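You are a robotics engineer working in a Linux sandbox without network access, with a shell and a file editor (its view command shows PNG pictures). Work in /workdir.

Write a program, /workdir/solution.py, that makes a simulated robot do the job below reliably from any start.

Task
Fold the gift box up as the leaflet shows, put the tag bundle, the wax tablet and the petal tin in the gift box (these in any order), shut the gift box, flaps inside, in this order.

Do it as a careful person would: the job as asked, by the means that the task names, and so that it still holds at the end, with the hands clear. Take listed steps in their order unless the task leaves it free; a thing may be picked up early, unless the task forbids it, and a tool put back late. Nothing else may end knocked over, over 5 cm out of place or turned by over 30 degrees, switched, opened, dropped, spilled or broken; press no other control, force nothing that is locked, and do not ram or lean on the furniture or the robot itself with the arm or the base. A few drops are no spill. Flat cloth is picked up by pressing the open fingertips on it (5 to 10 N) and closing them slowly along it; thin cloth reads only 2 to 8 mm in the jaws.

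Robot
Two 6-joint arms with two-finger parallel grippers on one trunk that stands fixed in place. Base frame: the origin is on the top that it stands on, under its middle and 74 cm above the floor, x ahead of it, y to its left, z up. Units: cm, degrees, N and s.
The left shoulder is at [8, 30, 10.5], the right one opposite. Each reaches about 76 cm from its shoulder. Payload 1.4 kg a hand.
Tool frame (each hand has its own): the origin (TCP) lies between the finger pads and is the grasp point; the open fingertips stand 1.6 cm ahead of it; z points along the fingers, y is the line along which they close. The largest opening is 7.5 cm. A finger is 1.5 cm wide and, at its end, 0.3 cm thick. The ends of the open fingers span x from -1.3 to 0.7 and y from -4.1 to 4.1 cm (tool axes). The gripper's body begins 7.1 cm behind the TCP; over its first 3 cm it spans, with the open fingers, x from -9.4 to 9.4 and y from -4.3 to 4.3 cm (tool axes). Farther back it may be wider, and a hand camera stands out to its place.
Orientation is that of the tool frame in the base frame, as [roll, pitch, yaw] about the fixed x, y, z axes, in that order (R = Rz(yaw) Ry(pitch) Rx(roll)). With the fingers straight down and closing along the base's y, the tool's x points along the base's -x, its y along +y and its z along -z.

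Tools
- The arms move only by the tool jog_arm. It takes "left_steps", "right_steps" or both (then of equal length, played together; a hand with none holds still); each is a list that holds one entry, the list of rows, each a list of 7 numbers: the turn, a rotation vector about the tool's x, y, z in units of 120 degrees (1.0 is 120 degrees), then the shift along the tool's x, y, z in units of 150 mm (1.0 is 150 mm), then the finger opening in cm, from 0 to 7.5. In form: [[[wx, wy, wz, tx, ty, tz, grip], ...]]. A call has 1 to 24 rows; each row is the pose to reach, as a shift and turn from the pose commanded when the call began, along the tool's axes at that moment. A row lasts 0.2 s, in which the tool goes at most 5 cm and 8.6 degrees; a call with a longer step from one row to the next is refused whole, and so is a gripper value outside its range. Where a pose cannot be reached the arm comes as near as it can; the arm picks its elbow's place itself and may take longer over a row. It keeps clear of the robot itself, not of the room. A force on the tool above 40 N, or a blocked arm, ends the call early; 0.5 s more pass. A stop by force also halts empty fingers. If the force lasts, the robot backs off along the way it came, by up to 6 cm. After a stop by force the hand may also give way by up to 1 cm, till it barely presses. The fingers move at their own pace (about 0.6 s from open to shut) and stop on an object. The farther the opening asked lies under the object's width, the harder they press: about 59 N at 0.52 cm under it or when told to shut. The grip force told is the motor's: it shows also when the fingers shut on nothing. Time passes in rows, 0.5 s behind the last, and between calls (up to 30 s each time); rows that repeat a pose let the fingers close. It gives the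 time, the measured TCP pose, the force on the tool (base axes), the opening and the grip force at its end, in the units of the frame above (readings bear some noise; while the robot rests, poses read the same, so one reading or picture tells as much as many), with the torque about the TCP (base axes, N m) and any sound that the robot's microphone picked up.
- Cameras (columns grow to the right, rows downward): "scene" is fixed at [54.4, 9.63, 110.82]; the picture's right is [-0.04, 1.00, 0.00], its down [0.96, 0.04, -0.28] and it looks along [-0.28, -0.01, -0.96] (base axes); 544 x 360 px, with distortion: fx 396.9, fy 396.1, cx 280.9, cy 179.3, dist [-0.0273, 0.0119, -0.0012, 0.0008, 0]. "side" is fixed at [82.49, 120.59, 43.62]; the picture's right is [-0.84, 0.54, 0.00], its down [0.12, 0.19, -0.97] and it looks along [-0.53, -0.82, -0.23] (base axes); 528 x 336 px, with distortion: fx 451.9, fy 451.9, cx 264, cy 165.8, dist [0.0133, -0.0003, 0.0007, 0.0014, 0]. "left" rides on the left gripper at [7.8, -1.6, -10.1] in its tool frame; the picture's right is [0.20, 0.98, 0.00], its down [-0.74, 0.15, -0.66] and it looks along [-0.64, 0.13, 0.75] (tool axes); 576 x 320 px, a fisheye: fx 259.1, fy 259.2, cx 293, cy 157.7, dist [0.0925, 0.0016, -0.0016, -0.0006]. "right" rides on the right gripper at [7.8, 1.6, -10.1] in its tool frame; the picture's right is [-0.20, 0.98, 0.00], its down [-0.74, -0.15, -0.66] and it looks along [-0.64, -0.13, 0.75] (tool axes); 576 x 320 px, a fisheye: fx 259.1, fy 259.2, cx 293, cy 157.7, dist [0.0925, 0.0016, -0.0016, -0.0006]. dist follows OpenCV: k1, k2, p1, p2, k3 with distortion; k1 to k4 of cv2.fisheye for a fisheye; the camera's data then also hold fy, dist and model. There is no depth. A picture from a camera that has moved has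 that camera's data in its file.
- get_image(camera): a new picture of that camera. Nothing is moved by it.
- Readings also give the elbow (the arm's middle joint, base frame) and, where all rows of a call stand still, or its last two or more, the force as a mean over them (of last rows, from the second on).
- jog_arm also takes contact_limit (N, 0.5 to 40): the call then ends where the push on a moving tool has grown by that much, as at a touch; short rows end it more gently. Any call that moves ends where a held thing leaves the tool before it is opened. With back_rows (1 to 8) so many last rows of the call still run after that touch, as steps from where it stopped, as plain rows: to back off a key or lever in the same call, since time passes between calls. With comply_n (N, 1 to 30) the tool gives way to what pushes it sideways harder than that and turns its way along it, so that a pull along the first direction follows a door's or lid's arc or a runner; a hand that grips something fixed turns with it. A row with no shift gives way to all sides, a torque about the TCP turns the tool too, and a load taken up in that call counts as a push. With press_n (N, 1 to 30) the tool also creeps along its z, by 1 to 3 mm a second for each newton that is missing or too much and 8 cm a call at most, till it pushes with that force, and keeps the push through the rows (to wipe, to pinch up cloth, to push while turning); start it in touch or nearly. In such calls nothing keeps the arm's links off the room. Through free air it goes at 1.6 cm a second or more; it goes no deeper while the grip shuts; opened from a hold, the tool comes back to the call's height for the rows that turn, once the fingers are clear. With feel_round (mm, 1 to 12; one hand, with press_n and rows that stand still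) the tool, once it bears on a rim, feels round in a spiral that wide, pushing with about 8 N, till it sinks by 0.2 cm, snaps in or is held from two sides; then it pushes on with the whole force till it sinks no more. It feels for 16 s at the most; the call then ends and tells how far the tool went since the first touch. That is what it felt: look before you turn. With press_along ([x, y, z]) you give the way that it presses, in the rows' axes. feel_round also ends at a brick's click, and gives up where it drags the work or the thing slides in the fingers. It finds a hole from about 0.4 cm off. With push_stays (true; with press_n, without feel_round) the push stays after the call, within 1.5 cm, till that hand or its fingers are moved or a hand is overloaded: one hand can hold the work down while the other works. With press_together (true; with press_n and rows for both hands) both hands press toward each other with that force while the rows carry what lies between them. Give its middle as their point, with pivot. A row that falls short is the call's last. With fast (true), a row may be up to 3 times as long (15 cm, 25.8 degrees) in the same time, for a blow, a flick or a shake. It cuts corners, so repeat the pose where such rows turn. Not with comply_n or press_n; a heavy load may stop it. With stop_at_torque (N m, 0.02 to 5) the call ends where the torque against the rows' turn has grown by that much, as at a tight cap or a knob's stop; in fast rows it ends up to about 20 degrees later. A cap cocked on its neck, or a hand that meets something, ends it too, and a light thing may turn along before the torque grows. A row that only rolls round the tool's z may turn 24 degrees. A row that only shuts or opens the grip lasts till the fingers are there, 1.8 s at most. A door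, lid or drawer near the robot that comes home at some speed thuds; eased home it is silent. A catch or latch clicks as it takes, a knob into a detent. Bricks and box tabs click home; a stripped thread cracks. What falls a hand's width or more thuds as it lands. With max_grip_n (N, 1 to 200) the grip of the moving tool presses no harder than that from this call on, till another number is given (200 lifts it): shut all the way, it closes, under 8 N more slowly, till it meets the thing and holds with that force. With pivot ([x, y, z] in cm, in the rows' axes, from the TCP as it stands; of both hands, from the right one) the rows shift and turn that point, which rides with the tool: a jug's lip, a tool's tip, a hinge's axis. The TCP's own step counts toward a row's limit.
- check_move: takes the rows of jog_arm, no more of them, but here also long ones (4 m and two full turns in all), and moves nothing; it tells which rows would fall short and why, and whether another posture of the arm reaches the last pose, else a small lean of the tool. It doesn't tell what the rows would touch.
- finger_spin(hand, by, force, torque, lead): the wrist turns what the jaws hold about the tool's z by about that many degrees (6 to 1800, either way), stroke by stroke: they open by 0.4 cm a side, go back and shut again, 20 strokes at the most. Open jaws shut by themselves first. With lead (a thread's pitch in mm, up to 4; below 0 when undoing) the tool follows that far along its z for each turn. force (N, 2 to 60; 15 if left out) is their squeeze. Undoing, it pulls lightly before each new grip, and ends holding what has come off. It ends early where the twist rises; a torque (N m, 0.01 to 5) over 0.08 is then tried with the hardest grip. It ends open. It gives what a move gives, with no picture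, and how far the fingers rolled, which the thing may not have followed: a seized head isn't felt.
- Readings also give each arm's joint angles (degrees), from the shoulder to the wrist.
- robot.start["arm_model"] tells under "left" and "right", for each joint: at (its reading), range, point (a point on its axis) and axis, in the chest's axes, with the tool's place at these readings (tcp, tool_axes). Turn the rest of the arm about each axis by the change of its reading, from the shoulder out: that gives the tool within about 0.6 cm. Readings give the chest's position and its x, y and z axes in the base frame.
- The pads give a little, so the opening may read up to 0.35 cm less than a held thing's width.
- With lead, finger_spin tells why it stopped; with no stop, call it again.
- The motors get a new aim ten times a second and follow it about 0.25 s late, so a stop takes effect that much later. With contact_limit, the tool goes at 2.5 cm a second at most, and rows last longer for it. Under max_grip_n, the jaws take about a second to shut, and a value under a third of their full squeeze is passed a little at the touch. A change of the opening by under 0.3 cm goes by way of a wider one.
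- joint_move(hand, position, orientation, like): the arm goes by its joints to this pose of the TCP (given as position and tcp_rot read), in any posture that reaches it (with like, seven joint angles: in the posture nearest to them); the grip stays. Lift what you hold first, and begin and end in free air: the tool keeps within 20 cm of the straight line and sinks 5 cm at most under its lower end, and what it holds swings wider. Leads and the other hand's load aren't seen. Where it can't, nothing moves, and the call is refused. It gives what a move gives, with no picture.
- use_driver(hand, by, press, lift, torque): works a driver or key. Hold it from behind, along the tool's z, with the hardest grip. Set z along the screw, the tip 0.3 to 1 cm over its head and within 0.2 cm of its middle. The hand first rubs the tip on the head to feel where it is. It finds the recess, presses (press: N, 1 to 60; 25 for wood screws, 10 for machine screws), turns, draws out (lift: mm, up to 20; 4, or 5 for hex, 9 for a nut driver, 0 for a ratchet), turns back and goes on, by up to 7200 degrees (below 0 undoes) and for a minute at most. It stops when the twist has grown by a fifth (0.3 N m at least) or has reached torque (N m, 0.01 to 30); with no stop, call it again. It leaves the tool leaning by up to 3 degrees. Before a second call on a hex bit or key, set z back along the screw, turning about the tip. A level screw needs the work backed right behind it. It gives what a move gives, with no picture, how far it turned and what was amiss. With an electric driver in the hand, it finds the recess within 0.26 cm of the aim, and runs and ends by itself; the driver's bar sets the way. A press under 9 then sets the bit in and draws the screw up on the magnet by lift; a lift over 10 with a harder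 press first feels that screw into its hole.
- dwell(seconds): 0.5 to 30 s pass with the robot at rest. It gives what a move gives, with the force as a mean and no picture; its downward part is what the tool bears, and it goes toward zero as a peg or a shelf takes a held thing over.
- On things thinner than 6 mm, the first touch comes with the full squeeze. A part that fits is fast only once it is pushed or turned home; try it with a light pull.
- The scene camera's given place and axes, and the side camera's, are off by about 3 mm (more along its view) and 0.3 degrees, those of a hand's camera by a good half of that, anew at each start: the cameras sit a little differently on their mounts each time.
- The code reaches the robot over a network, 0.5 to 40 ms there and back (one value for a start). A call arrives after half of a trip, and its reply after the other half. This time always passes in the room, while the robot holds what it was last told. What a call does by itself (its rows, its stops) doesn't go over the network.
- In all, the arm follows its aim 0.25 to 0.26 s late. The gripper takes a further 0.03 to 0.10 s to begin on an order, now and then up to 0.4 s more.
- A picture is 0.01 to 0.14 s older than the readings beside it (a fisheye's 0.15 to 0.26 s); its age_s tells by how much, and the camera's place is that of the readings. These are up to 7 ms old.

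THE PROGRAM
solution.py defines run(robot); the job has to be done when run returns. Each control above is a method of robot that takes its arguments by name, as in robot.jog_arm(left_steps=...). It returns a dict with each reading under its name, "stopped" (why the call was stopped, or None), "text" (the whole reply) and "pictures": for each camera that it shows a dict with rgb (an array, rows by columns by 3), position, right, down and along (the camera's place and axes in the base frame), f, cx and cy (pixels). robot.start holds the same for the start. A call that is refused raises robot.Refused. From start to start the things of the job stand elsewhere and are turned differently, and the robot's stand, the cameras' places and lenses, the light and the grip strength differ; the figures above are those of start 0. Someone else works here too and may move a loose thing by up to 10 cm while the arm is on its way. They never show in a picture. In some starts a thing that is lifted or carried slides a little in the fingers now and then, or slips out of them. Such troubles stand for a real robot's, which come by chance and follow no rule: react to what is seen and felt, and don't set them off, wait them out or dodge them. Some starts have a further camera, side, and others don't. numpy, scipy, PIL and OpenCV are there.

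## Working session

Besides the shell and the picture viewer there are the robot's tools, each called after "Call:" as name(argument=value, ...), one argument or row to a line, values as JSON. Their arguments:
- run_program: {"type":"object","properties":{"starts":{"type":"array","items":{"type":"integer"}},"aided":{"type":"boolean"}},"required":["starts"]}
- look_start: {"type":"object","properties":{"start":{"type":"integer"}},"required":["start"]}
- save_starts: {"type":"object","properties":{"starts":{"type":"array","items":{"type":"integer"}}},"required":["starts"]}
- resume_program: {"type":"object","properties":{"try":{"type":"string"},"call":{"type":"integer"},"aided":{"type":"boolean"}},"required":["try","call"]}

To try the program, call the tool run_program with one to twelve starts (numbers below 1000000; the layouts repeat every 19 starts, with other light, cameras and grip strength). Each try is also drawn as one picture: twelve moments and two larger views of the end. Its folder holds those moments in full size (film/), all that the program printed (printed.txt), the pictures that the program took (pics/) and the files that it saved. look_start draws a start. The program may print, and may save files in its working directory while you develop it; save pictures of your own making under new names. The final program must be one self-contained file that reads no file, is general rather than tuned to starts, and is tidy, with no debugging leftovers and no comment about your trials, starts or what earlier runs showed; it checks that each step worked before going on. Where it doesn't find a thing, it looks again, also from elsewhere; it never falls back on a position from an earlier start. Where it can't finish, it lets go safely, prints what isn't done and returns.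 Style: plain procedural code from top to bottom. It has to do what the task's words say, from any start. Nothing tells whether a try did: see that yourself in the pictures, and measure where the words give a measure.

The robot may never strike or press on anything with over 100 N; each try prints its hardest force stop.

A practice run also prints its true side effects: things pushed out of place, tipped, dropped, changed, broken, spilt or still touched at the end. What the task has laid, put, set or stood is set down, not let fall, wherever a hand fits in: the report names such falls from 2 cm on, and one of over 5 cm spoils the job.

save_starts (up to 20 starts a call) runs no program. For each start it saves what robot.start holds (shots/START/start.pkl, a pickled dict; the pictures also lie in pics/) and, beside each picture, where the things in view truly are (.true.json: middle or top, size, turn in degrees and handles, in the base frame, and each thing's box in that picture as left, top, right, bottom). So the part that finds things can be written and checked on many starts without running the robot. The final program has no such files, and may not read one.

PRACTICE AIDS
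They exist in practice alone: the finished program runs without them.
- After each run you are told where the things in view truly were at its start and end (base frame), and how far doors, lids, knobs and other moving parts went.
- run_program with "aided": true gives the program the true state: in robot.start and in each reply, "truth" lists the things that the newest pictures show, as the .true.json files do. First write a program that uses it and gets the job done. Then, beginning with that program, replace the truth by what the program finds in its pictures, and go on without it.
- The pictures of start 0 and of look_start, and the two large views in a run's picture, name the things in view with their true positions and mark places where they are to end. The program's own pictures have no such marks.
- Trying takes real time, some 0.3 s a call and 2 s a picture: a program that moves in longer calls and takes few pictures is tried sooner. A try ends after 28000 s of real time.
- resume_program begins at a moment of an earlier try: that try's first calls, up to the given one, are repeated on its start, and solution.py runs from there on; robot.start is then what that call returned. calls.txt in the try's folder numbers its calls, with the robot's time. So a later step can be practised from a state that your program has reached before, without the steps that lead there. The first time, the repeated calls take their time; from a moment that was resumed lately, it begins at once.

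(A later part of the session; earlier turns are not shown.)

```bash
cd /workdir && cat src/g_job.py
```

```text
# ---------------------------------------------------------------- steps
# A step has the ways to make it, notes what it is expected to bring about, and tells whether it is made.

SLOTS = {"tag bundle": (-0.2, 5.0, 0), "wax tablet": (-0.2, -5.5, 0), "petal tin": (-0.2, -0.5, 90)}


def folding(label, result, least, ways, *arguments, handy=2.8):
    """A fold is made once the angles named in its expected result add up to `least`."""
    return {"label": label, "ways": lambda: ways(*arguments), "loose": list(result), "handy": handy,
            "expect": lambda: WORLD.update(folds={**WORLD["folds"], **result}),
            "made": lambda: sum(WORLD["folds"][name] for name in result) >= least}


def shifting(goal):
    ways = ways_to_carry if TRAY[-1]["made"]() else ways_to_drag
    return {"label": "move the box within reach", "ways": lambda: ways(goal), "expect": lambda: move_box(goal), "loose": ["box"]}


def putting(name, label, goals, made):
    def expect():
        WORLD["things"] = {**WORLD["things"], name: goals()[0][1]}

    return {"label": label, "ways": lambda: ways_to_put(name, goals()), "expect": expect, "loose": [name], "made": made, "handy": 2.2}


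def packing(name):
    return putting(name, "put the %s in" % name, lambda: [(0, WORLD["box"] @ shifted(CARD * UP) @ on_table(*SLOTS[name]))],
                   lambda: is_inside(name))


def parking(name, ground):
    return putting(name, "move the %s aside" % name, lambda: free_spots(name, ground),
                   lambda: is_inside(name) or distance_from(ground, name) > 2)


TRAY = [folding("raise a side", {("side", s): 83}, 68, ways_to_raise_side, s) for s in (1, -1)] \
    + [folding("turn an ear in", {(ear, s): 81}, 62, ways_to_turn_ear, (ear, s)) for s in (1, -1) for ear in ("front ear", "back ear")] \
    + [folding("raise the front wall", {"front": 52, "top": 1}, 38, ways_to_raise_front),
       folding("crease the front wall's top", {"top": 47, "inner": 6}, 36, ways_to_crease_top),
       folding("lock the inner wall", {"front": 89, "top": 78, "inner": 101}, 255, ways_to_roll_wall)]
BACK = [folding("raise the back wall", {"back": 48, "lid": 0}, 30, ways_to_raise_back)]
LID = [folding("turn a wing in", {("wing", s): 84}, 74, ways_to_turn_wing, s) for s in (1, -1)] \
    + [folding("turn the flap in", {"flap": 70}, 48, ways_to_turn_flap)]
PACK = [packing(name) for name in SLOTS]
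SHUT = [folding("shut the lid", {"back": 87, "lid": 93}, 174, ways_to_shut, handy=1.0)]


def is_inside(name):
    x, y, _ = apply(inverse(WORLD["box"]), WORLD["things"][name][:3, 3])
    return abs(x) < FRONT and abs(y) < FLANK


def move_box(box):
    """Note that the box, and what is in it, now stands there."""
    change = box @ inverse(WORLD["box"])
    WORLD["things"] = {name: change @ T if is_inside(name) else T for name, T in WORLD["things"].items()}
    WORLD["box"] = box


def set_bounds():
    """The room behind, right and left that is known to be free: what the robot and the things take up, and sides where the floor is seen."""
    balls = np.vstack([arm_balls(hand, ARM[hand]["home"], WIDE) + [0, 0, 0, 1.5] for hand in HANDS]
                      + [[*ARM[hand]["points"][0], 9] for hand in HANDS] + [[*T[:3, 3], 9] for T in WORLD["things"].values()] + [[0, 0, 0, 7]])
    ahead, aside, _ = apply(inverse(WORLD["table"]), balls[:, :3]).T
    WORLD["bounds"] = ((ahead - balls[:, 3]).min(), (aside - balls[:, 3]).min() - 50 * WORLD["open"][-1],
                       (aside + balls[:, 3]).max() + 50 * WORLD["open"][1])


def distance_from(ground, name):
    """How far a thing lies from points on the table."""
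    return cdist(ground, apply(WORLD["things"][name], filling(name)[:, :3])[:, :2]).min() - 1


def free_spots(name, ground):
    """Places for a thing, with their costs: surely on the table, in easy reach, and clear of that ground and of all else."""
    spots, bases = [], [ARM[hand]["points"][0][:2] for hand in HANDS]
    taken = np.array([[0, 0]] + [T[:2, 3] for other, T in WORLD["things"].items() if other != name])
    known = apply(inverse(WORLD["table"]), [[*place, 0] for place in [*bases, *taken, WORLD["things"][name][:2, 3]]])
    for base, radius, azimuth in itertools.product(bases, (18, 24, 31, 38), range(-105, 106, 15)):
        spot = on_table(*base, azimuth) @ on_table(radius, 0, 0)
        ahead, aside, _ = apply(inverse(WORLD["table"]), spot[:3, 3])
        clearance, crowd, way = (cdist(points, [spot[:2, 3]]).min() for points in (ground, taken, [WORLD["things"][name][:2, 3]]))
        if known[:, 0].min() < ahead < -6.5 and known[:, 1].min() - 1 < aside < known[:, 1].max() + 1 and clearance > 7.5 and crowd > 10:
            spots.append((way / 60 + 8 / min(clearance, 18), spot))
    return sorted(spots, key=lambda spot: spot[0])[:8]


def stands_at_edge():
    """Poses of the blank with its front over the table's edge, the handiest first."""
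    middle = apply(inverse(WORLD["table"]), [18, 0, 0])[1]
    return [WORLD["table"] @ shifted([-2, middle + aside, 0]) for aside in (1.5, 0, -1.5, 4, -4, 7, -7, 11, -11)]


def stands_on_table():
    """Poses of the tray on the table that it can be taken to without touching the mast, the handiest first."""
    points = np.vstack(list(box_points(np.eye(4), WORLD["folds"]).values()))
    wide = 1 if WORLD["open"][1] or not WORLD["open"][-1] else -1
    for s, (x, y), yaw in itertools.product((wide, -wide), ((22, -4), (22, 3), (25, 0), (20, -8), (20, 8), (28, -6)), (-85, -120, 0, -40)):
        box = on_table(x, y * s, yaw * s)
        beyond = apply(inverse(WORLD["table"]) @ box, GRIDS["floor"])[:, 0].max()
        if beyond < 2 and min(gap(carried(T, np.c_[points, 0 * points[:, 0]]), MAST) for T in on_the_way(box, 6)[1:]) > 0.5:
            yield box


def plan(step):
    return cheapest(choose(options) for options in step["ways"]())


def swept_ground(goal):
    """The points of the table that the box passes low over on its way to a goal."""
    points = np.vstack(list(box_points(np.eye(4), WORLD["folds"]).values()))
    return np.vstack([apply(box, points[points[:, 2] < 6])[:, :2] for box in on_the_way(goal, 8)])


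def rehearse(box, steps):
    """What the steps would cost with the box standing there: more for things that must give way, and for steps that can't be made."""
    real, ground = {key: WORLD[key] for key in ("box", "folds", "things")}, swept_ground(box)
    spots = {name: free_spots(name, ground) for name in THINGS if not parking(name, ground)["made"]()}
    if not all(spots.values()):
        return np.inf
    WORLD["things"] = {**WORLD["things"], **{name: spots[name][0][1] for name in spots}}
    move_box(box)
    costs = []
    for step in steps:
        cost = plan(step)[0]
        if cost >= IMPOSSIBLE:
            break
        costs.append(cost / step["handy"])
        step["expect"]()
    WORLD.update(real)
    if costs: print("   rehearse", box[:2, 3], "%.0f" % yaw_of(box), np.round(costs, 1))  # DEV
    return 2.2 * max(costs) + len(spots) / 2 + 3 * (1 - len(costs) / len(steps)) ** 0.5 if costs else np.inf


def relocate(stands, steps):
    """Take the box to the stand that suits the steps best, after moving aside what lies in its way."""
    cost, goal = cheapest((rehearse(box, steps), box) for box in stands())
    return cost < np.inf and make([parking(name, swept_ground(goal)) for name in THINGS]) and attempt(shifting(goal))


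# ---------------------------------------------------------------- carrying steps out

def retire():
    """Both hands go to where they wait, the higher one first."""
    return all([reach(hand, rest_stop(hand)) for hand in sorted(HANDS, key=lambda hand: -aimed(hand)[2, 3])])


def back_out(hand):
    """Stop pushing, let go and draw the fingers back."""
    T, width = aimed(hand), WORLD["readings"][hand + "_width"]
    grip = min(WIDE, width + 1.5 * (width > ARM[hand]["grip"] + 0.08))
    follow({hand: [stop(T, ARM[hand]["grip"]), stop(T, grip)]}, rest=2)
    for way in (-6 * T[:3, 2], 6 * UP, -3 * T[:3, 2], 3 * UP):
        if follow({hand: [stop(shifted(way) @ T, grip, step=1.0)]}):
            break


def perform(paths):
    """Run the working hand's path, while the other waits, holds the box down, or runs its own in step."""
    worker, helper = paths
    if len(paths[helper]) == len(paths[worker]):
        return work(paths)
    if len(paths[helper]) == 1:
        return work({worker: paths[worker]}, max_grip_n=25 if "thing" in paths[worker][0] else 200)
    return follow({helper: paths[helper]}) and work({worker: paths[worker]}, max_grip_n=200) and follow({helper: paths[helper][-2::-1]})


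def attempt(step, limit=IMPOSSIBLE):
    """Bring the hands to a step, look again from there, run it, and look at what came of it. False if there is no way to do it."""
    for approach in range(5):
        cost, paths = plan(step)
        if approach != 1: show(step["label"], cost, paths)  # DEV
        if cost >= limit:
            retire()
            return False
        if approach and all(is_near(hand, path[0]) for hand, path in paths.items()):
            break
        if retire() and all(reach(hand, paths[hand][0]) for hand in reversed(paths)):
            observe([look(hand) for hand in paths if len(paths[hand]) > 1])
    else:
        return False
    if not perform(paths):
        print("   FAILED")  # DEV
        for hand in paths:
            if len(paths[hand]) > 1:
                back_out(hand)
    pictures = [look(hand) for hand in paths if len(paths[hand]) > 1]
    retire()
    step["expect"]()
    observe(pictures + [look("scene")], step["loose"])
    tell("after " + step["label"], full=True)  # DEV
    return True


def make(steps, stands=None):
    """Make the steps in their order, each till it is seen to be made. Where the hands can't get at one, the box goes to another stand."""
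    tries = [0] * len(steps)
    while True:
        due = [k for k, step in enumerate(steps) if not step["made"]()]
        if not due:
            return True
        step, tries[due[0]] = steps[due[0]], tries[due[0]] + 1
        choosy = stands and tries[due[0]] == 1
        if tries[due[0]] > 6 or not (attempt(step, step["handy"] if choosy else IMPOSSIBLE)
                                     or stands and relocate(stands, [steps[k] for k in due]) or choosy):
            print("Not done: could not %s." % step["label"])
            return False


# ---------------------------------------------------------------- the job

def views(hand, target, count):
    """Stops with ample room from which a hand's camera sees the target, in postures as unlike each other as can be."""
    chance, shape = np.random.default_rng(0), box_shape()
    R, distances = Rotation.from_quat(chance.normal(size=(4000, 4))).as_matrix(), chance.uniform(20, 38, 4000)
    sights = np.outer(distances, [-0.35, 0, 0.94]) + ARM[hand]["mount"][:3, 3]
    tools = pose(R, target + chance.normal(0, [3, 3, 0], (4000, 3)) - np.einsum("nij,nj->ni", R, sights))
    good = (room(hand, joints_for(hand, tools)) > 12) & (tools[:, 2, 3] > 9) & (tools[:, 2, 2] < -0.5)
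    options = [(distance / 100, [stop(T, WIDE, shape=shape)]) for distance, T in zip(distances[good], tools[good])]
    stops = [path[0] for cost, path in shortlist(hand, options, 8 * count) if cost < 1.5]
    postures, chosen = np.array([joints_for(hand, point["pose"]) * [1, 1, 1, 1, 1, 0.6] for point in stops]), [0] * bool(stops)
    while len(chosen) < min(count, len(stops)):
        chosen.append(cdist(postures, postures[chosen]).min(1).argmax())
    return [stops[k] for k in sorted(chosen, key=lambda k: postures[k, 5])]


def calibrate():
    """Look at the flat blank from all round with both hands, to learn where the hands truly are."""
    pictures, extra = [look("scene")], []
    for hand in HANDS:
        for point in views(hand, apply(WORLD["box"], [-3, 0, 0]), 6):
            if reach(hand, point):
                pictures.append(look(hand))
        extra.append(look("scene"))
        retire()
    x, sd, good = fit_calibration(pictures)
    print("cal", len(pictures), good, x[:9], x[15:24])  # DEV
    return True


def survey(robot):
    """Find the blank, the table's edge and the things."""
    WORLD.update(robot=robot, readings=dict(robot.start), slip={"scene": np.zeros(6), "side": np.zeros(6)},
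                 folds={name: 0.0 for name in PANELS}, things={})
    for hand in HANDS:
        set_up_arm(hand, robot.start)
    scene = develop(robot.start["pictures"]["scene"], "scene")
    WORLD["box"] = on_table(*search_blank(scene)[0])
    WORLD["table"], WORLD["open"] = find_table(scene)
    set_bounds()
    retire()
    calibrate()
    find_things()
    set_bounds()
    return True
```

Call:
resume_program(
  try="039_start6",
  call=386,
  aided=true,
)

```text
start 6: the program ran to its end; ended at 1256 s after 117 calls; force stops 0; side effects: none; picture: runs/040_start6/film.png
truly, at the start (base frame, cm): gift box middle [18.5, -9.0, 0.2], turned 89.0 degrees; tag bundle middle [24.5, -36.4, 0.8], turned -45.0 degrees; gift box inside top [18.3, -9.0, 0.3], turned 89.0 degrees; wax tablet middle [17.9, -48.0, 0.8], turned -111.0 degrees; petal tin middle [17.5, 13.9, 0.9], turned -156.0 degrees; gift box left front ear middle [26.8, -20.5, 0.2], turned to -0.0 degrees (shut 90.0, open 0.0); gift box inner wall middle [31.8, -9.3, 0.2], turned to -0.0 degrees (shut 90.0, open 0.0); gift box wall top middle [29.4, -9.3, 0.2], turned to -0.0 degrees (shut 90.0, open 0.0); gift box left side middle [18.2, -20.3, 0.2], turned to 0.0 degrees (shut 90.0, open 0.0); gift box front wall middle [26.9, -9.2, 0.2], turned to -0.0 degrees (shut 90.0, open 0.0); gift box right front ear middle [27.3, 2.1, 0.2], turned to -0.0 degrees (shut 90.0, open 0.0); gift box left back ear middle [9.8, -20.1, 0.2], turned to 0.0 degrees (shut 90.0, open 0.0); gift box right side middle [18.7, 2.3, 0.2], turned to 0.0 degrees (shut 90.0, open 0.0); gift box back wall middle [10.0, -8.8, 0.2], turned to -0.0 degrees (shut 90.0, open 0.0); gift box left lid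 wing middle [1.6, -18.9, 0.2], turned to 0.0 degrees (shut 90.0, open 0.0); gift box right back ear middle [10.4, 2.5, 0.2], turned to 0.0 degrees (shut 90.0, open 0.0)
truly, at the end (base frame, cm): gift box middle [21.4, -6.2, 0.2], turned -27.0 degrees; tag bundle middle [26.3, -8.5, 1.1], turned -26.0 degrees; gift box inside top [21.5, -6.1, 0.3], turned -27.0 degrees; wax tablet middle [16.7, -3.9, 1.1], turned -24.0 degrees; petal tin middle [21.2, -5.5, 1.2], turned 154.0 degrees; gift box right lid wing middle [31.9, -5.0, 8.9], turned to 85.0 degrees (shut 90.0, open 0.0); gift box right front ear middle [24.5, -14.4, 2.4], turned to 89.5 degrees (shut 90.0, open 0.0); gift box right side middle [29.6, -10.3, 2.3], turned to 88.9 degrees (shut 90.0, open 0.0); gift box wall top middle [18.7, -11.5, 4.5], turned to 78.2 degrees (shut 90.0, open 0.0); gift box lid flap middle [23.6, -1.8, 16.1], turned to 12.0 degrees (shut 90.0, open 0.0); gift box right back ear middle [30.2, -3.8, 2.3], turned to 86.0 degrees (shut 90.0, open 0.0); gift box front wall middle [18.6, -11.8, 2.3], turned to 89.5 degrees (shut 90.0, open 0.0); gift box inner wall middle [18.9, -11.2, 2.5], turned to 100.7 degrees (shut 90.0, open 0.0); gift box lid middle [24.7, 0.3, 9.1], turned to 53.9 degrees (shut 90.0, open 0.0); gift box back wall middle [24.8, 0.6, 1.9], turned to 52.1 degrees (shut 90.0, open 0.0); gift box left lid wing middle [16.1, 2.9, 8.9], turned to 85.6 degrees (shut 90.0, open 0.0)
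truly, parts that move: gift box left front ear turns from 90 (shut) to 0 (open) degrees: -0 at the start, -0 to 102.1 on the way, 89.5 at the end; gift box inner wall turns from 90 (shut) to 0 (open) degrees: -0 at the start, -0 to 110.2 on the way, 100.7 at the end; gift box wall top turns from 90 (shut) to 0 (open) degrees: -0 at the start, -0 to 98.3 on the way, 78.2 at the end; gift box left side turns from 90 (shut) to 0 (open) degrees: 0 at the start, 0 to 90.3 on the way, 88.9 at the end; gift box front wall turns from 90 (shut) to 0 (open) degrees: -0 at the start, -0 to 91.9 on the way, 89.5 at the end; gift box right front ear turns from 90 (shut) to 0 (open) degrees: -0 at the start, -0 to 102.1 on the way, 89.5 at the end; gift box left back ear turns from 90 (shut) to 0 (open) degrees: 0 at the start, 0 to 90.1 on the way, 87.5 at the end; gift box right side turns from 90 (shut) to 0 (open) degrees: 0 at the start, 0 to 90.3 on the way, 88.9 at the end
 F(-2 -0 3) w2.37 | r tip(6.4 0.0 2.8) d(-0.1 0.2 0.1) F(1 -1 -2)
[483]   10: box(0.1 0.2 -0.4) LID=23 | l tip(-5.2 -0.2 8.9) d(-0.0 0.0 -0.0) F(-4 1 5) w3.17 | r tip(6.3 -0.1 2.9) d(-0.1 -0.0 0.1) F(4 3 -1)
[484]   11: box(0.1 0.2 -0.4) BE+=90 LID=41 | l tip(-4.1 -0.2 7.6) d(0.1 0.0 -0.0) F(-3 0 4) w4.18 | r tip(6.4 0.1 2.8) d(-0.1 0.2 0.1) F(2 -2 2)
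[485]   12: box(0.2 0.1 0.0) LID=52 | l tip(-3.7 -0.1 6.4) d(0.2 0.0 0.2) F(-2 1 5) w5.48 | r tip(6.3 -0.1 2.8) d(-0.1 -0.0 0.1) F(0 3 1)
[486]   13: box(0.0 0.2 0.0) LID=60 | l tip(-3.6 0.0 5.5) d(0.3 0.2 0.4) F(1 -0 6) w6.80 | r tip(6.4 0.0 3.0) d(-0.2 0.2 0.3) F(-3 0 2)
[487]   14: box(0.0 0.2 0.0) LID=62 | l tip(-3.8 -0.0 5.1) d(0.1 0.1 0.0) F(1 1 5) w6.80 | r tip(6.5 -0.2 2.8) d(-0.1 -0.0 0.1) F(1 2 3)
[488]   17: box(0.0 0.2 0.0) LID=64 | l tip(-4.2 -0.1 4.8) d(-0.3 0.1 -0.3) F(1 -1 4) w6.80 | r tip(9.3 -0.4 5.3) d(0.8 -0.3 -0.6) F(-1 1 -4)
[489]   18: box(0.0 0.2 0.0) | l tip(-3.9 -0.2 4.9) d(-0.1 -0.1 -0.2) F(0 -3 1) w6.79 | r tip(7.6 -0.6 5.2) d(0.6 -0.4 -0.7) F(5 -0 -4)
[490]   19: box(0.0 0.2 0.0) FLAP=78 | l tip(-4.1 -0.1 5.0) d(-0.2 0.1 -0.1) F(-1 -3 -0) w6.74 | r tip(5.8 -0.3 5.7) d(0.1 -0.2 -0.2) F(5 0 -3)
[491]   20: box(0.2 0.2 0.6) LID=62 FLAP=96 | l tip(-3.9 -0.2 5.0) d(-0.0 -0.1 0.1) F(-4 2 7) w6.74 | r tip(4.8 -0.4 5.4) d(0.2 -0.1 -0.4) F(7 0 -4)
[492]   21: box(0.8 0.3 1.1) LID=60 FLAP=110 | l tip(-4.1 -0.1 5.3) d(0.4 0.1 0.5) F(-5 -5 4) w6.74 | r tip(3.9 -0.3 5.6) d(-0.1 0.1 -0.1) F(4 1 -4)
[493]   22: box(1.2 0.4 0.9) LID=59 FLAP=112 | l tip(-4.3 -0.1 5.4) d(0.6 0.2 0.9) F(-6 -5 6) w6.80 | r tip(3.8 -0.2 5.8) d(-0.1 0.3 0.3) F(-2 2 0)
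[494]   23: box(1.2 0.4 0.6) LID=64 FLAP=106 | l tip(-4.2 -0.1 5.2) d(0.7 0.2 0.9) F(-4 -4 9) w6.80 | r tip(4.3 -0.2 4.9) d(0.2 0.2 -0.4) F(-1 1 -3)
[495]   26: box(0.7 0.0 1.3) LID=81 FLAP=58 W-=87 | l tip(-4.1 -0.2 3.7) d(0.2 -0.2 -0.6) F(0 0 5) w6.81 | r tip(3.5 -0.2 8.7) d(0.4 -0.1 -0.3) F(4 -0 -2)
[496]   28: box(0.7 0.0 1.3) WT=78 IW=101 BW=90 LID=88 FLAP=4 | l tip(-4.2 -0.2 3.7) d(0.2 -0.2 -0.1) F(-3 -3 2) w6.75 | r tip(4.2 -0.1 4.6) d(0.8 0.1 -0.3) F(3 -1 14)
[498]   30: box(1.9 0.2 1.1) BE+=89 BW=80 LID=64 FLAP=9 W+=86 | l tip(-6.7 0.1 9.8) d(-0.0 0.1 -0.0) F(1 -1 -4) w6.75 | r tip(2.1 -0.2 11.3) d(0.0 0.0 0.3) F(0 2 -4)
[503] after shut the lid: FE+=90 BE+=86 S+=89 FW=90 WT=78 IW=101 BW=52 LID=54 FLAP=12 W+=85 W-=86
PLAN turn the flap in inf
PLAN turn the flap in inf
Not done: could not turn the flap in.
RESULT False
cpu 114 calls 117 time 1256
```

```bash
cd /workdir && cut -c1-220 runs/040_start6/printed.txt | head -80; cat src/dbg.py
```

```text
PLAN turn the flap in inf
   rehearse [22. -4.] -120 [0.6]
PLAN move the box within reach 0.40 | r az90 dip90 cam-90 | l az84 dip70 cam-99 joints 1.5 | gap 26.6
[389]   2: FE+=90 FE-=90 BE+=84 BE-=84 S+=89 S-=89 FW=90 WT=78 IW=101 BW=42 | r tip(5.9 -0.2 2.4) d(0.0 -0.2 0.1) F(0 0 3) w2.21
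[390]   3: box(0.2 0.0 0.1) IW=103 | r tip(5.8 -0.1 2.4) d(0.1 -0.0 0.1) F(3 -4 -0) w0.86
[391]   9: box(-0.3 0.2 -35.9) | r tip(5.7 -0.3 2.5) d(-0.0 0.0 0.2) F(-2 4 8) w0.86
[392]   10: box(-0.3 0.2 -35.9) IW=101 | r tip(5.9 -0.3 2.3) d(0.1 -0.0 -0.0) F(0 0 3) w2.78
[393]   11: box(-0.3 0.2 -35.9) | r tip(5.8 -0.3 8.4) d(0.0 0.0 0.1) F(0 1 -4) w2.78
[396] after move the box within reach: FE+=90 BE+=84 S+=89 FW=90 WT=77 IW=101 BW=42 FLAP=-1 W+=85 W-=86
PLAN turn the flap in 1.87 | l az64 dip38 cam-64 palm 1.5 fingers 0.9 | r az-149 dip62 cam-18 | gap 2.9
[402]   2: | l tip(-18.6 -0.2 11.2) d(0.1 -0.2 -0.4) F(-1 -1 3) w4.01
[403]   3: BW=41 LID=2 FLAP=17 | l tip(-18.6 -0.1 11.5) d(0.1 -0.1 -0.1) F(-1 1 0) w0.21
[405]   9: BW=29 LID=1 FLAP=125 | l tip(-18.4 -0.0 8.4) d(0.4 0.2 -0.3) F(-2 -0 3) w0.21
[407]   12: BW=36 FLAP=72 | l tip(-18.5 -0.2 10.6) d(-0.0 -0.0 -0.1) F(-0 -0 -4) w0.21
[408]   13: | l tip(-18.6 -0.1 10.7) d(-0.1 0.0 0.0) F(1 0 -4) w1.99
[409]   14: | l tip(-17.3 -3.2 13.7) d(0.1 0.0 -0.0) F(-2 1 -4) w1.99
[415] after turn the flap in: FE+=90 BE+=84 S+=89 FW=90 WT=78 IW=101 BW=36 FLAP=72 W+=85 W-=86
PLAN put the tag bundle in 1.45 | r az164 dip90 cam-16 fingers 0.5 load 1.3 | l az119 dip70 cam-64 joints 1.5 | gap 18.8
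[418]   2: | r tip(27.1 17.7 0.3) d(-0.0 -0.0 -0.1) F(0 0 3)
[419]   3: | r tip(27.1 17.7 0.4) d(-0.0 0.0 0.0) F(-1 1 0) w4.75
[421]   12: BE-=83 | r tip(0.2 4.8 5.7) d(0.2 -0.2 -0.0) F(8 -1 -3) w4.75
[422]   14: | r tip(0.1 5.0 0.6) d(0.1 -0.0 -0.1) F(-1 -0 6) w4.75
[423]   15: | r tip(0.1 4.8 0.7) d(0.2 -0.1 0.0) F(6 -2 -1) w5.33
[424]   16: | r tip(0.1 5.0 7.6) d(0.2 0.1 -0.1) F(-0 0 -2) w5.33
[427] after put the tag bundle in: FE+=90 BE+=84 S+=89 FW=90 WT=78 IW=101 BW=36 FLAP=72 W+=85 W-=86
PLAN put the wax tablet in 2.60 | r az98 dip60 cam-82 walls 1.0 fingers 0.1 | l az119 dip70 cam-64 joints 1.5 | gap 22.4
   rehearse [22. -4.] -85 [1.2]
   rehearse [22. -4.] -120 [1.2]
   rehearse [22. -4.] -40 [1.3 0.4]
   rehearse [22.  3.] -85 [1.2]
PLAN move the box within reach 1.04 | r az90 dip90 cam-90 things 0.5 | l az119 dip70 cam-64 joints 1.5 | gap 20.4
[430]   2: | r tip(5.9 -0.1 2.3) d(0.0 -0.1 -0.0) F(0 1 3) w2.21
[431]   3: box(0.2 0.0 0.2) | r tip(5.7 0.0 2.3) d(0.0 0.0 -0.0) F(1 -1 1) w0.85
[432]   9: box(-0.0 -0.2 77.8) FW=90 BW=38 | r tip(5.8 0.1 2.2) d(0.1 -0.2 -0.1) F(1 -1 2) w0.85
[433]   10: box(0.0 -0.2 77.9) FW=89 | r tip(5.7 0.1 2.2) d(-0.0 -0.1 -0.1) F(0 -5 -1) w2.76
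[434]   11: box(0.0 -0.2 77.9) | r tip(5.9 0.1 8.2) d(0.2 -0.1 -0.1) F(-0 -0 -3) w2.76
[437] after move the box within reach: FE+=90 FE-=90 BE+=84 S+=89 S-=89 FW=89 WT=78 IW=101 FLAP=72 W+=85
PLAN put the wax tablet in 2.73 | r az20 dip60 cam-160 walls 1.0 fingers 0.1 load 1.4 | l az41 dip70 cam-142 joints 1.5 | gap 28.9
[440]   2: | r tip(25.6 -35.8 0.6) d(-0.0 -0.0 -0.2) F(-0 1 3) w6.23
[441]   3: | r tip(25.7 -35.7 0.7) d(0.1 0.2 -0.0) F(3 -3 1) w3.76
[443]   12: | r tip(-0.3 -6.0 5.9) d(0.0 -0.5 -0.2) F(-0 -5 -2) w3.76
[444]   14: | r tip(-0.1 -5.7 1.0) d(0.2 -0.3 0.0) F(0 2 7) w3.76
[445]   15: box(0.4 -0.8 -2.4) | r tip(-0.5 -4.8 0.9) d(0.0 -0.1 -0.2) F(1 -4 -2) w4.31
[446]   16: box(0.4 -0.8 -2.5) | r tip(-0.5 -4.9 8.1) d(-0.0 -0.2 0.0) F(0 0 -4) w4.31
[450] after put the wax tablet in: FE+=90 FE-=90 BE+=84 S+=89 S-=88 FW=90 WT=78 IW=101 FLAP=72 W+=85
PLAN put the petal tin in 0.99 | l az-47 dip90 cam133 joints 1.2 | r az43 dip70 cam-137 joints 1.2 | gap 9.5
[453]   2: | l tip(-22.7 27.2 0.3) d(-0.1 -0.2 -0.1) F(-0 1 2) w7.17
[454]   3: | l tip(-22.6 27.3 0.4) d(0.1 -0.0 0.0) F(1 1 0) w4.51
[456]   12: | l tip(-0.4 -0.4 5.7) d(-0.2 -0.1 -0.0) F(-8 4 -3) w4.51
[457]   14: | l tip(-0.3 -0.1 0.8) d(-0.1 0.2 0.1) F(1 -2 7) w4.51
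[458]   15: | l tip(-0.4 -0.4 0.3) d(-0.2 -0.1 -0.4) F(-1 0 1) w5.12
[459]   16: | l tip(-0.0 -0.2 7.4) d(0.2 0.1 -0.3) F(0 -0 -3) w5.12
[463] after put the petal tin in: FE+=90 FE-=90 BE+=84 S+=89 S-=88 FW=90 WT=78 IW=101 FLAP=72 W+=85
PLAN shut the lid inf
   rehearse [22. -4.] -85 [1.3]
   rehearse [22. -4.] -120 [1.1]
PLAN move the box within reach 1.11 | r az90 dip90 cam-90 things 0.4 | l az43 dip70 cam-140 joints 1.5 | gap 21.9
[466]   2: | r tip(6.0 -0.2 2.3) d(0.1 -0.2 -0.0) F(-1 0 2) w2.16
[467]   3: IW=103 | r tip(5.9 -0.2 2.3) d(-0.0 -0.2 0.0) F(0 -6 0) w0.87
[468]   9: box(-0.3 0.8 -75.1) WT=77 | r tip(5.7 -0.5 2.4) d(0.0 -0.1 0.1) F(-2 3 6) w0.87
[469]   10: box(-0.3 0.8 -75.1) | r tip(6.0 -0.3 2.0) d(0.3 0.0 -0.3) F(-3 0 2) w2.79
[470]   11: box(-0.3 0.8 -75.1) | r tip(5.7 -0.4 8.3) d(0.0 -0.1 0.0) F(-0 1 -3) w2.79
[473] after move the box within reach: FE+=90 BE+=84 S+=89 FW=90 WT=77 IW=102 BW=38 FLAP=72 W+=85 W-=86
PLAN shut the lid 1.06 | l az19 dip36 cam-78 | r az180 dip55 cam-90 | gap 3.4
[478]   5: BW=53 | l tip(-12.9 -0.2 7.8) d(0.2 -0.2 -0.0) F(-5 5 0) | r tip(6.7 -0.0 2.5) d(0.1 -0.1 -0.2) F(4 0 -1)
[479]   6: box(0.2 0.0 0.0) BE-=87 BW=64 LID=2 | l tip(-10.8 -0.4 9.0) d(0.2 -0.3 -0.3) F(-0 0 -4) | r tip(6.4 0.1 2.8) d(-0.0 0.1 0.1) F(2 -1 -4)
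[480]   7: box(0.2 0.0 0.0) tilt1 BE-=88 BW=78 LID=3 | l tip(-8.6 -0.4 9.8) d(0.4 -0.3 -0.1) F(-0 -1 -4) w0.77 | r tip(6.4 -0.0 2.8) d(-0.0 0.0 0.0) F(3 -1 -2)
[481]   8: box(0.1 0.2 -0.4) tilt1 BE-=89 BW=89 LID=4 | l tip(-6.9 -0.3 9.7) d(-0.0 -0.1 -0.2) F(-2 -1 -2) w2.14 | r tip(6.4 -0.2 2.7) d(-0.1 -0.0 -0.0) F(3 1 -2)
[482]   9: box(0.1 0.2 -0.4) BW=91 LID=12 | l tip(-6.0 -0.1 9.5) d(0.3 0.1 -0.1) F(-2 -0 3) w2.37 | r tip(6.4 0.0 2.8) d(-0.1 0.2 0.1) F(1 -1 -2)
[483]   10: box(0.1 0.2 -0.4) LID=23 | l tip(-5.2 -0.2 8.9) d(-0.0 0.0 -0.0) F(-4 1 5) w3.17 | r tip(6.3 -0.1 2.9) d(-0.1 -0.0 0.1) F(4 3 -1)
[484]   11: box(0.1 0.2 -0.4) BE+=90 LID=41 | l tip(-4.1 -0.2 7.6) d(0.1 0.0 -0.0) F(-3 0 4) w4.18 | r tip(6.4 0.1 2.8) d(-0.1 0.2 0.1) F(2 -2 2)
[485]   12: box(0.2 0.1 0.0) LID=52 | l tip(-3.7 -0.1 6.4) d(0.2 0.0 0.2) F(-2 1 5) w5.48 | r tip(6.3 -0.1 2.8) d(-0.1 -0.0 0.1) F(0 3 1)
[486]   13: box(0.0 0.2 0.0) LID=60 | l tip(-3.6 0.0 5.5) d(0.3 0.2 0.4) F(1 -0 6) w6.80 | r tip(6.4 0.0 3.0) d(-0.2 0.2 0.3) F(-3 0 2)
[487]   14: box(0.0 0.2 0.0) LID=62 | l tip(-3.8 -0.0 5.1) d(0.1 0.1 0.0) F(1 1 5) w6.80 | r tip(6.5 -0.2 2.8) d(-0.1 -0.0 0.1) F(1 2 3)
[488]   17: box(0.0 0.2 0.0) LID=64 | l tip(-4.2 -0.1 4.8) d(-0.3 0.1 -0.3) F(1 -1 4) w6.80 | r tip(9.3 -0.4 5.3) d(0.8 -0.3 -0.6) F(-1 1 -4)
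[489]   18: box(0.0 0.2 0.0) | l tip(-3.9 -0.2 4.9) d(-0.1 -0.1 -0.2) F(0 -3 1) w6.79 | r tip(7.6 -0.6 5.2) d(0.6 -0.4 -0.7) F(5 -0 -4)
[490]   19: box(0.0 0.2 0.0) FLAP=78 | l tip(-4.1 -0.1 5.0) d(-0.2 0.1 -0.1) F(-1 -3 -0) w6.74 | r tip(5.8 -0.3 5.7) d(0.1 -0.2 -0.2) F(5 0 -3)
[491]   20: box(0.2 0.2 0.6) LID=62 FLAP=96 | l tip(-3.9 -0.2 5.0) d(-0.0 -0.1 0.1) F(-4 2 7) w6.74 | r tip(4.8 -0.4 5.4) d(0.2 -0.1 -0.4) F(7 0 -4)
[492]   21: box(0.8 0.3 1.1) LID=60 FLAP=110 | l tip(-4.1 -0.1 5.3) d(0.4 0.1 0.5) F(-5 -5 4) w6.74 | r tip(3.9 -0.3 5.6) d(-0.1 0.1 -0.1) F(4 1 -4)
[493]   22: box(1.2 0.4 0.9) LID=59 FLAP=112 | l tip(-4.3 -0.1 5.4) d(0.6 0.2 0.9) F(-6 -5 6) w6.80 | r tip(3.8 -0.2 5.8) d(-0.1 0.3 0.3) F(-2 2 0)

import pickle, time, os
np.set_printoptions(precision=2, suppress=True, linewidth=170)
LOG=[]; TRUTH={}; OBS=[]
def note(reply):
    WORLD["readings"].update(reply)
    WORLD["clicks"] = WORLD.get("clicks",0) + str(reply.get("heard")).count("click")
    if reply.get("truth"): TRUTH.update({x["name"]:x for x in reply["truth"]})
    LOG.append({"n":len(LOG)+1+WORLD.get("n0",0),"r":reply,"arm":{h:dict(ARM[h]) for h in ARM},"world":{k:(dict(v) if isinstance(v,dict) else v) for k,v in WORLD.items() if k not in("robot","readings")}})
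    extra=[l for l in reply["text"].split("\n") if not l.startswith(("time","left_","right_","chest","left joints","right joints","stops so far","hardest press","taken","every row"))]
    if extra: print("   [%d]"%LOG[-1]["n"],"; ".join(extra).replace("out of reach, approached as far as the arm can","short")[:200])
    return reply
SHORT = {"right front ear": "FE+", "left front ear": "FE-", "right back ear": "BE+", "left back ear": "BE-", "right side": "S+", "left side": "S-", "front wall": "FW", "wall top": "WT", "inner wall": "IW", "back wall": "BW", "lid": "LID", "lid flap": "FLAP", "right lid wing": "W+", "left lid wing": "W-"}
PIV={'back wall':(-6.25,0),'front wall':(6.25,0),'left side':(0,-9.15),'right side':(0,9.15)}
def true_box(truth=None):
    t={x['name']:x for x in (truth or WORLD["readings"].get("truth",[]))}; a=[];b=[]
    for n,p in PIV.items():
        if 'gift box '+n in t: a.append(complex(*p)); b.append(complex(*t['gift box '+n]['pivot'][:2]))
    if len(a)<2:
        if 'gift box' in t: return on_table(*t['gift box']['centre'][:2],t['gift box']['yaw']-90)
        return WORLD["box"]
    a=np.array(a);b=np.array(b); r=np.sum((b-b.mean())*np.conj(a-a.mean())); r/=abs(r); c=b.mean()-r*a.mean()
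    return on_table(c.real,c.imag,np.degrees(np.angle(r)))
TOLD={}
def tell(label,*hands,full=False):
    t={x["name"]:x for x in WORLD["readings"].get("truth",[])}
    B=true_box(); D=inverse(WORLD["box"])@B
    out="[%d] %s:"%(len(LOG)+WORLD.get("n0",0),label)
    if max(abs(D[0,3]),abs(D[1,3]),abs(yaw_of(D))/6)>0.12: out+=" box(%.1f %.1f %.1f)"%(D[0,3],D[1,3],yaw_of(D))
    if "gift box" in t and t["gift box"]["tilt"]: out+=" tilt%g"%t["gift box"]["tilt"]
    for n,s in SHORT.items():
        if "gift box "+n in t:
            a=t["gift box "+n]["now"]
            if abs(a-(0 if full else TOLD.get(s,0)))>0.9: out+=" %s=%.0f"%(s,a); TOLD[s]=a
    for h in hands:
        f=lambda v:"(%s)"%" ".join("%.1f"%x for x in v)
        p=apply(inverse(B)@where(h),TIP)
        out+=" | %s tip%s d%s F%s"%(h[0],f(p),f(p-apply(inverse(B)@aimed(h),TIP)),"(%.0f %.0f %.0f)"%tuple(B[:3,:3].T@WORLD["readings"][h+"_wrist_force"]))
        if 0.05<WORLD["readings"][h+"_width"]<7.3: out+=" w%.2f"%WORLD["readings"][h+"_width"]
    print(out)
def save_state(name):
    pickle.dump({"arm":ARM,"world":{k:v for k,v in WORLD.items() if k not in("robot","readings")},"n":len(LOG)+WORLD.get("n0",0)},open("state_%s.pkl"%name,"wb"))
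    print("STATE",name,"at call",len(LOG)+WORLD.get("n0",0))
def load_state(robot,blob):
    import base64
    d=pickle.loads(base64.b64decode(blob))
    ARM.update(d["arm"]); WORLD.update(d["world"]); WORLD.update(robot=robot,readings=dict(robot.start),n0=d["n"])
def dump(robot):
    pickle.dump({"log":LOG,"obs":OBS,"start":robot.start},open("log.pkl","wb"))
def chk(label,hand,Ts,grip,other=None,ogrip=0):
    q=joints_for(hand,np.reshape(Ts,(-1,4,4))); o=OTHER[hand]
    oq=ARM[o]['aim'] if other is None else joints_for(o,other)
    b=arm_balls(hand,q,grip)
    print("%s: room %.0f self %.1f other %.1f/%.1f table %.1f"%(label,room(hand,q).min(),self_gap(hand,q,grip),gap(b,arm_balls(o,oq,ogrip)),gap(arm_balls(hand,q,grip,False),arm_balls(o,oq,ogrip,False)),(b[:,4:HAND,2]-b[:,4:HAND,3]).min()),q[room(hand,q).argmin()].round(0))
TRUE_NAME={"right front ear":("front ear",1),"left front ear":("front ear",-1),"right back ear":("back ear",1),"left back ear":("back ear",-1),"right side":("side",1),"left side":("side",-1),"front wall":"front","wall top":"top","inner wall":"inner","back wall":"back","lid":"lid","lid flap":"flap","right lid wing":("wing",1),"left lid wing":("wing",-1)}
def true_folds():
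    return {TRUE_NAME[x["name"][9:]]:x["now"] for x in WORLD["readings"].get("truth",[]) if x["name"][9:] in TRUE_NAME}
def show(label,cost,paths):
    out="PLAN %s %.2f"%(label,cost); bw=[]
    for h,path in (paths or {}).items():
        qs=joints_for(h,np.array([p["pose"] for p in path])); bw.append(both_ways(h,path))
        T=inverse(WORLD["box"])@path[min(1,len(path)-1)]["pose"]; z=T[:3,2]
        out+=" | %s az%.0f dip%.0f cam%.0f"%(h[0],np.degrees(np.arctan2(z[1],z[0])),np.degrees(np.arcsin(np.clip(-z[2],-1,1))),yaw_of(T))+"".join(" %s %.1f"%m for m in margins(h,path,qs) if m[1]<1.5)
    if len(bw)==2: out+=" | gap %.1f"%arms_gap(*bw)
    print(out); return paths
def why(l,h,opts,n=2):
    R=[]
    for c,p in opts:
        qs=joints_for(h,np.array([x['pose'] for x in p])); m=dict(margins(h,p,qs)); R.append((sum(strain(v) for v in m.values())-min(m['joints'],0),c,m,qs))
    for t,c,m,qs in sorted(R,key=lambda r:r[0])[:n]:
        print('WHY',l,h[0],'%.1f c=%.2f'%(t,c),' '.join('%s %.1f'%kv for kv in m.items() if kv[1]<1),qs[0].astype(int),qs[room(h,qs).argmin()].astype(int))
```

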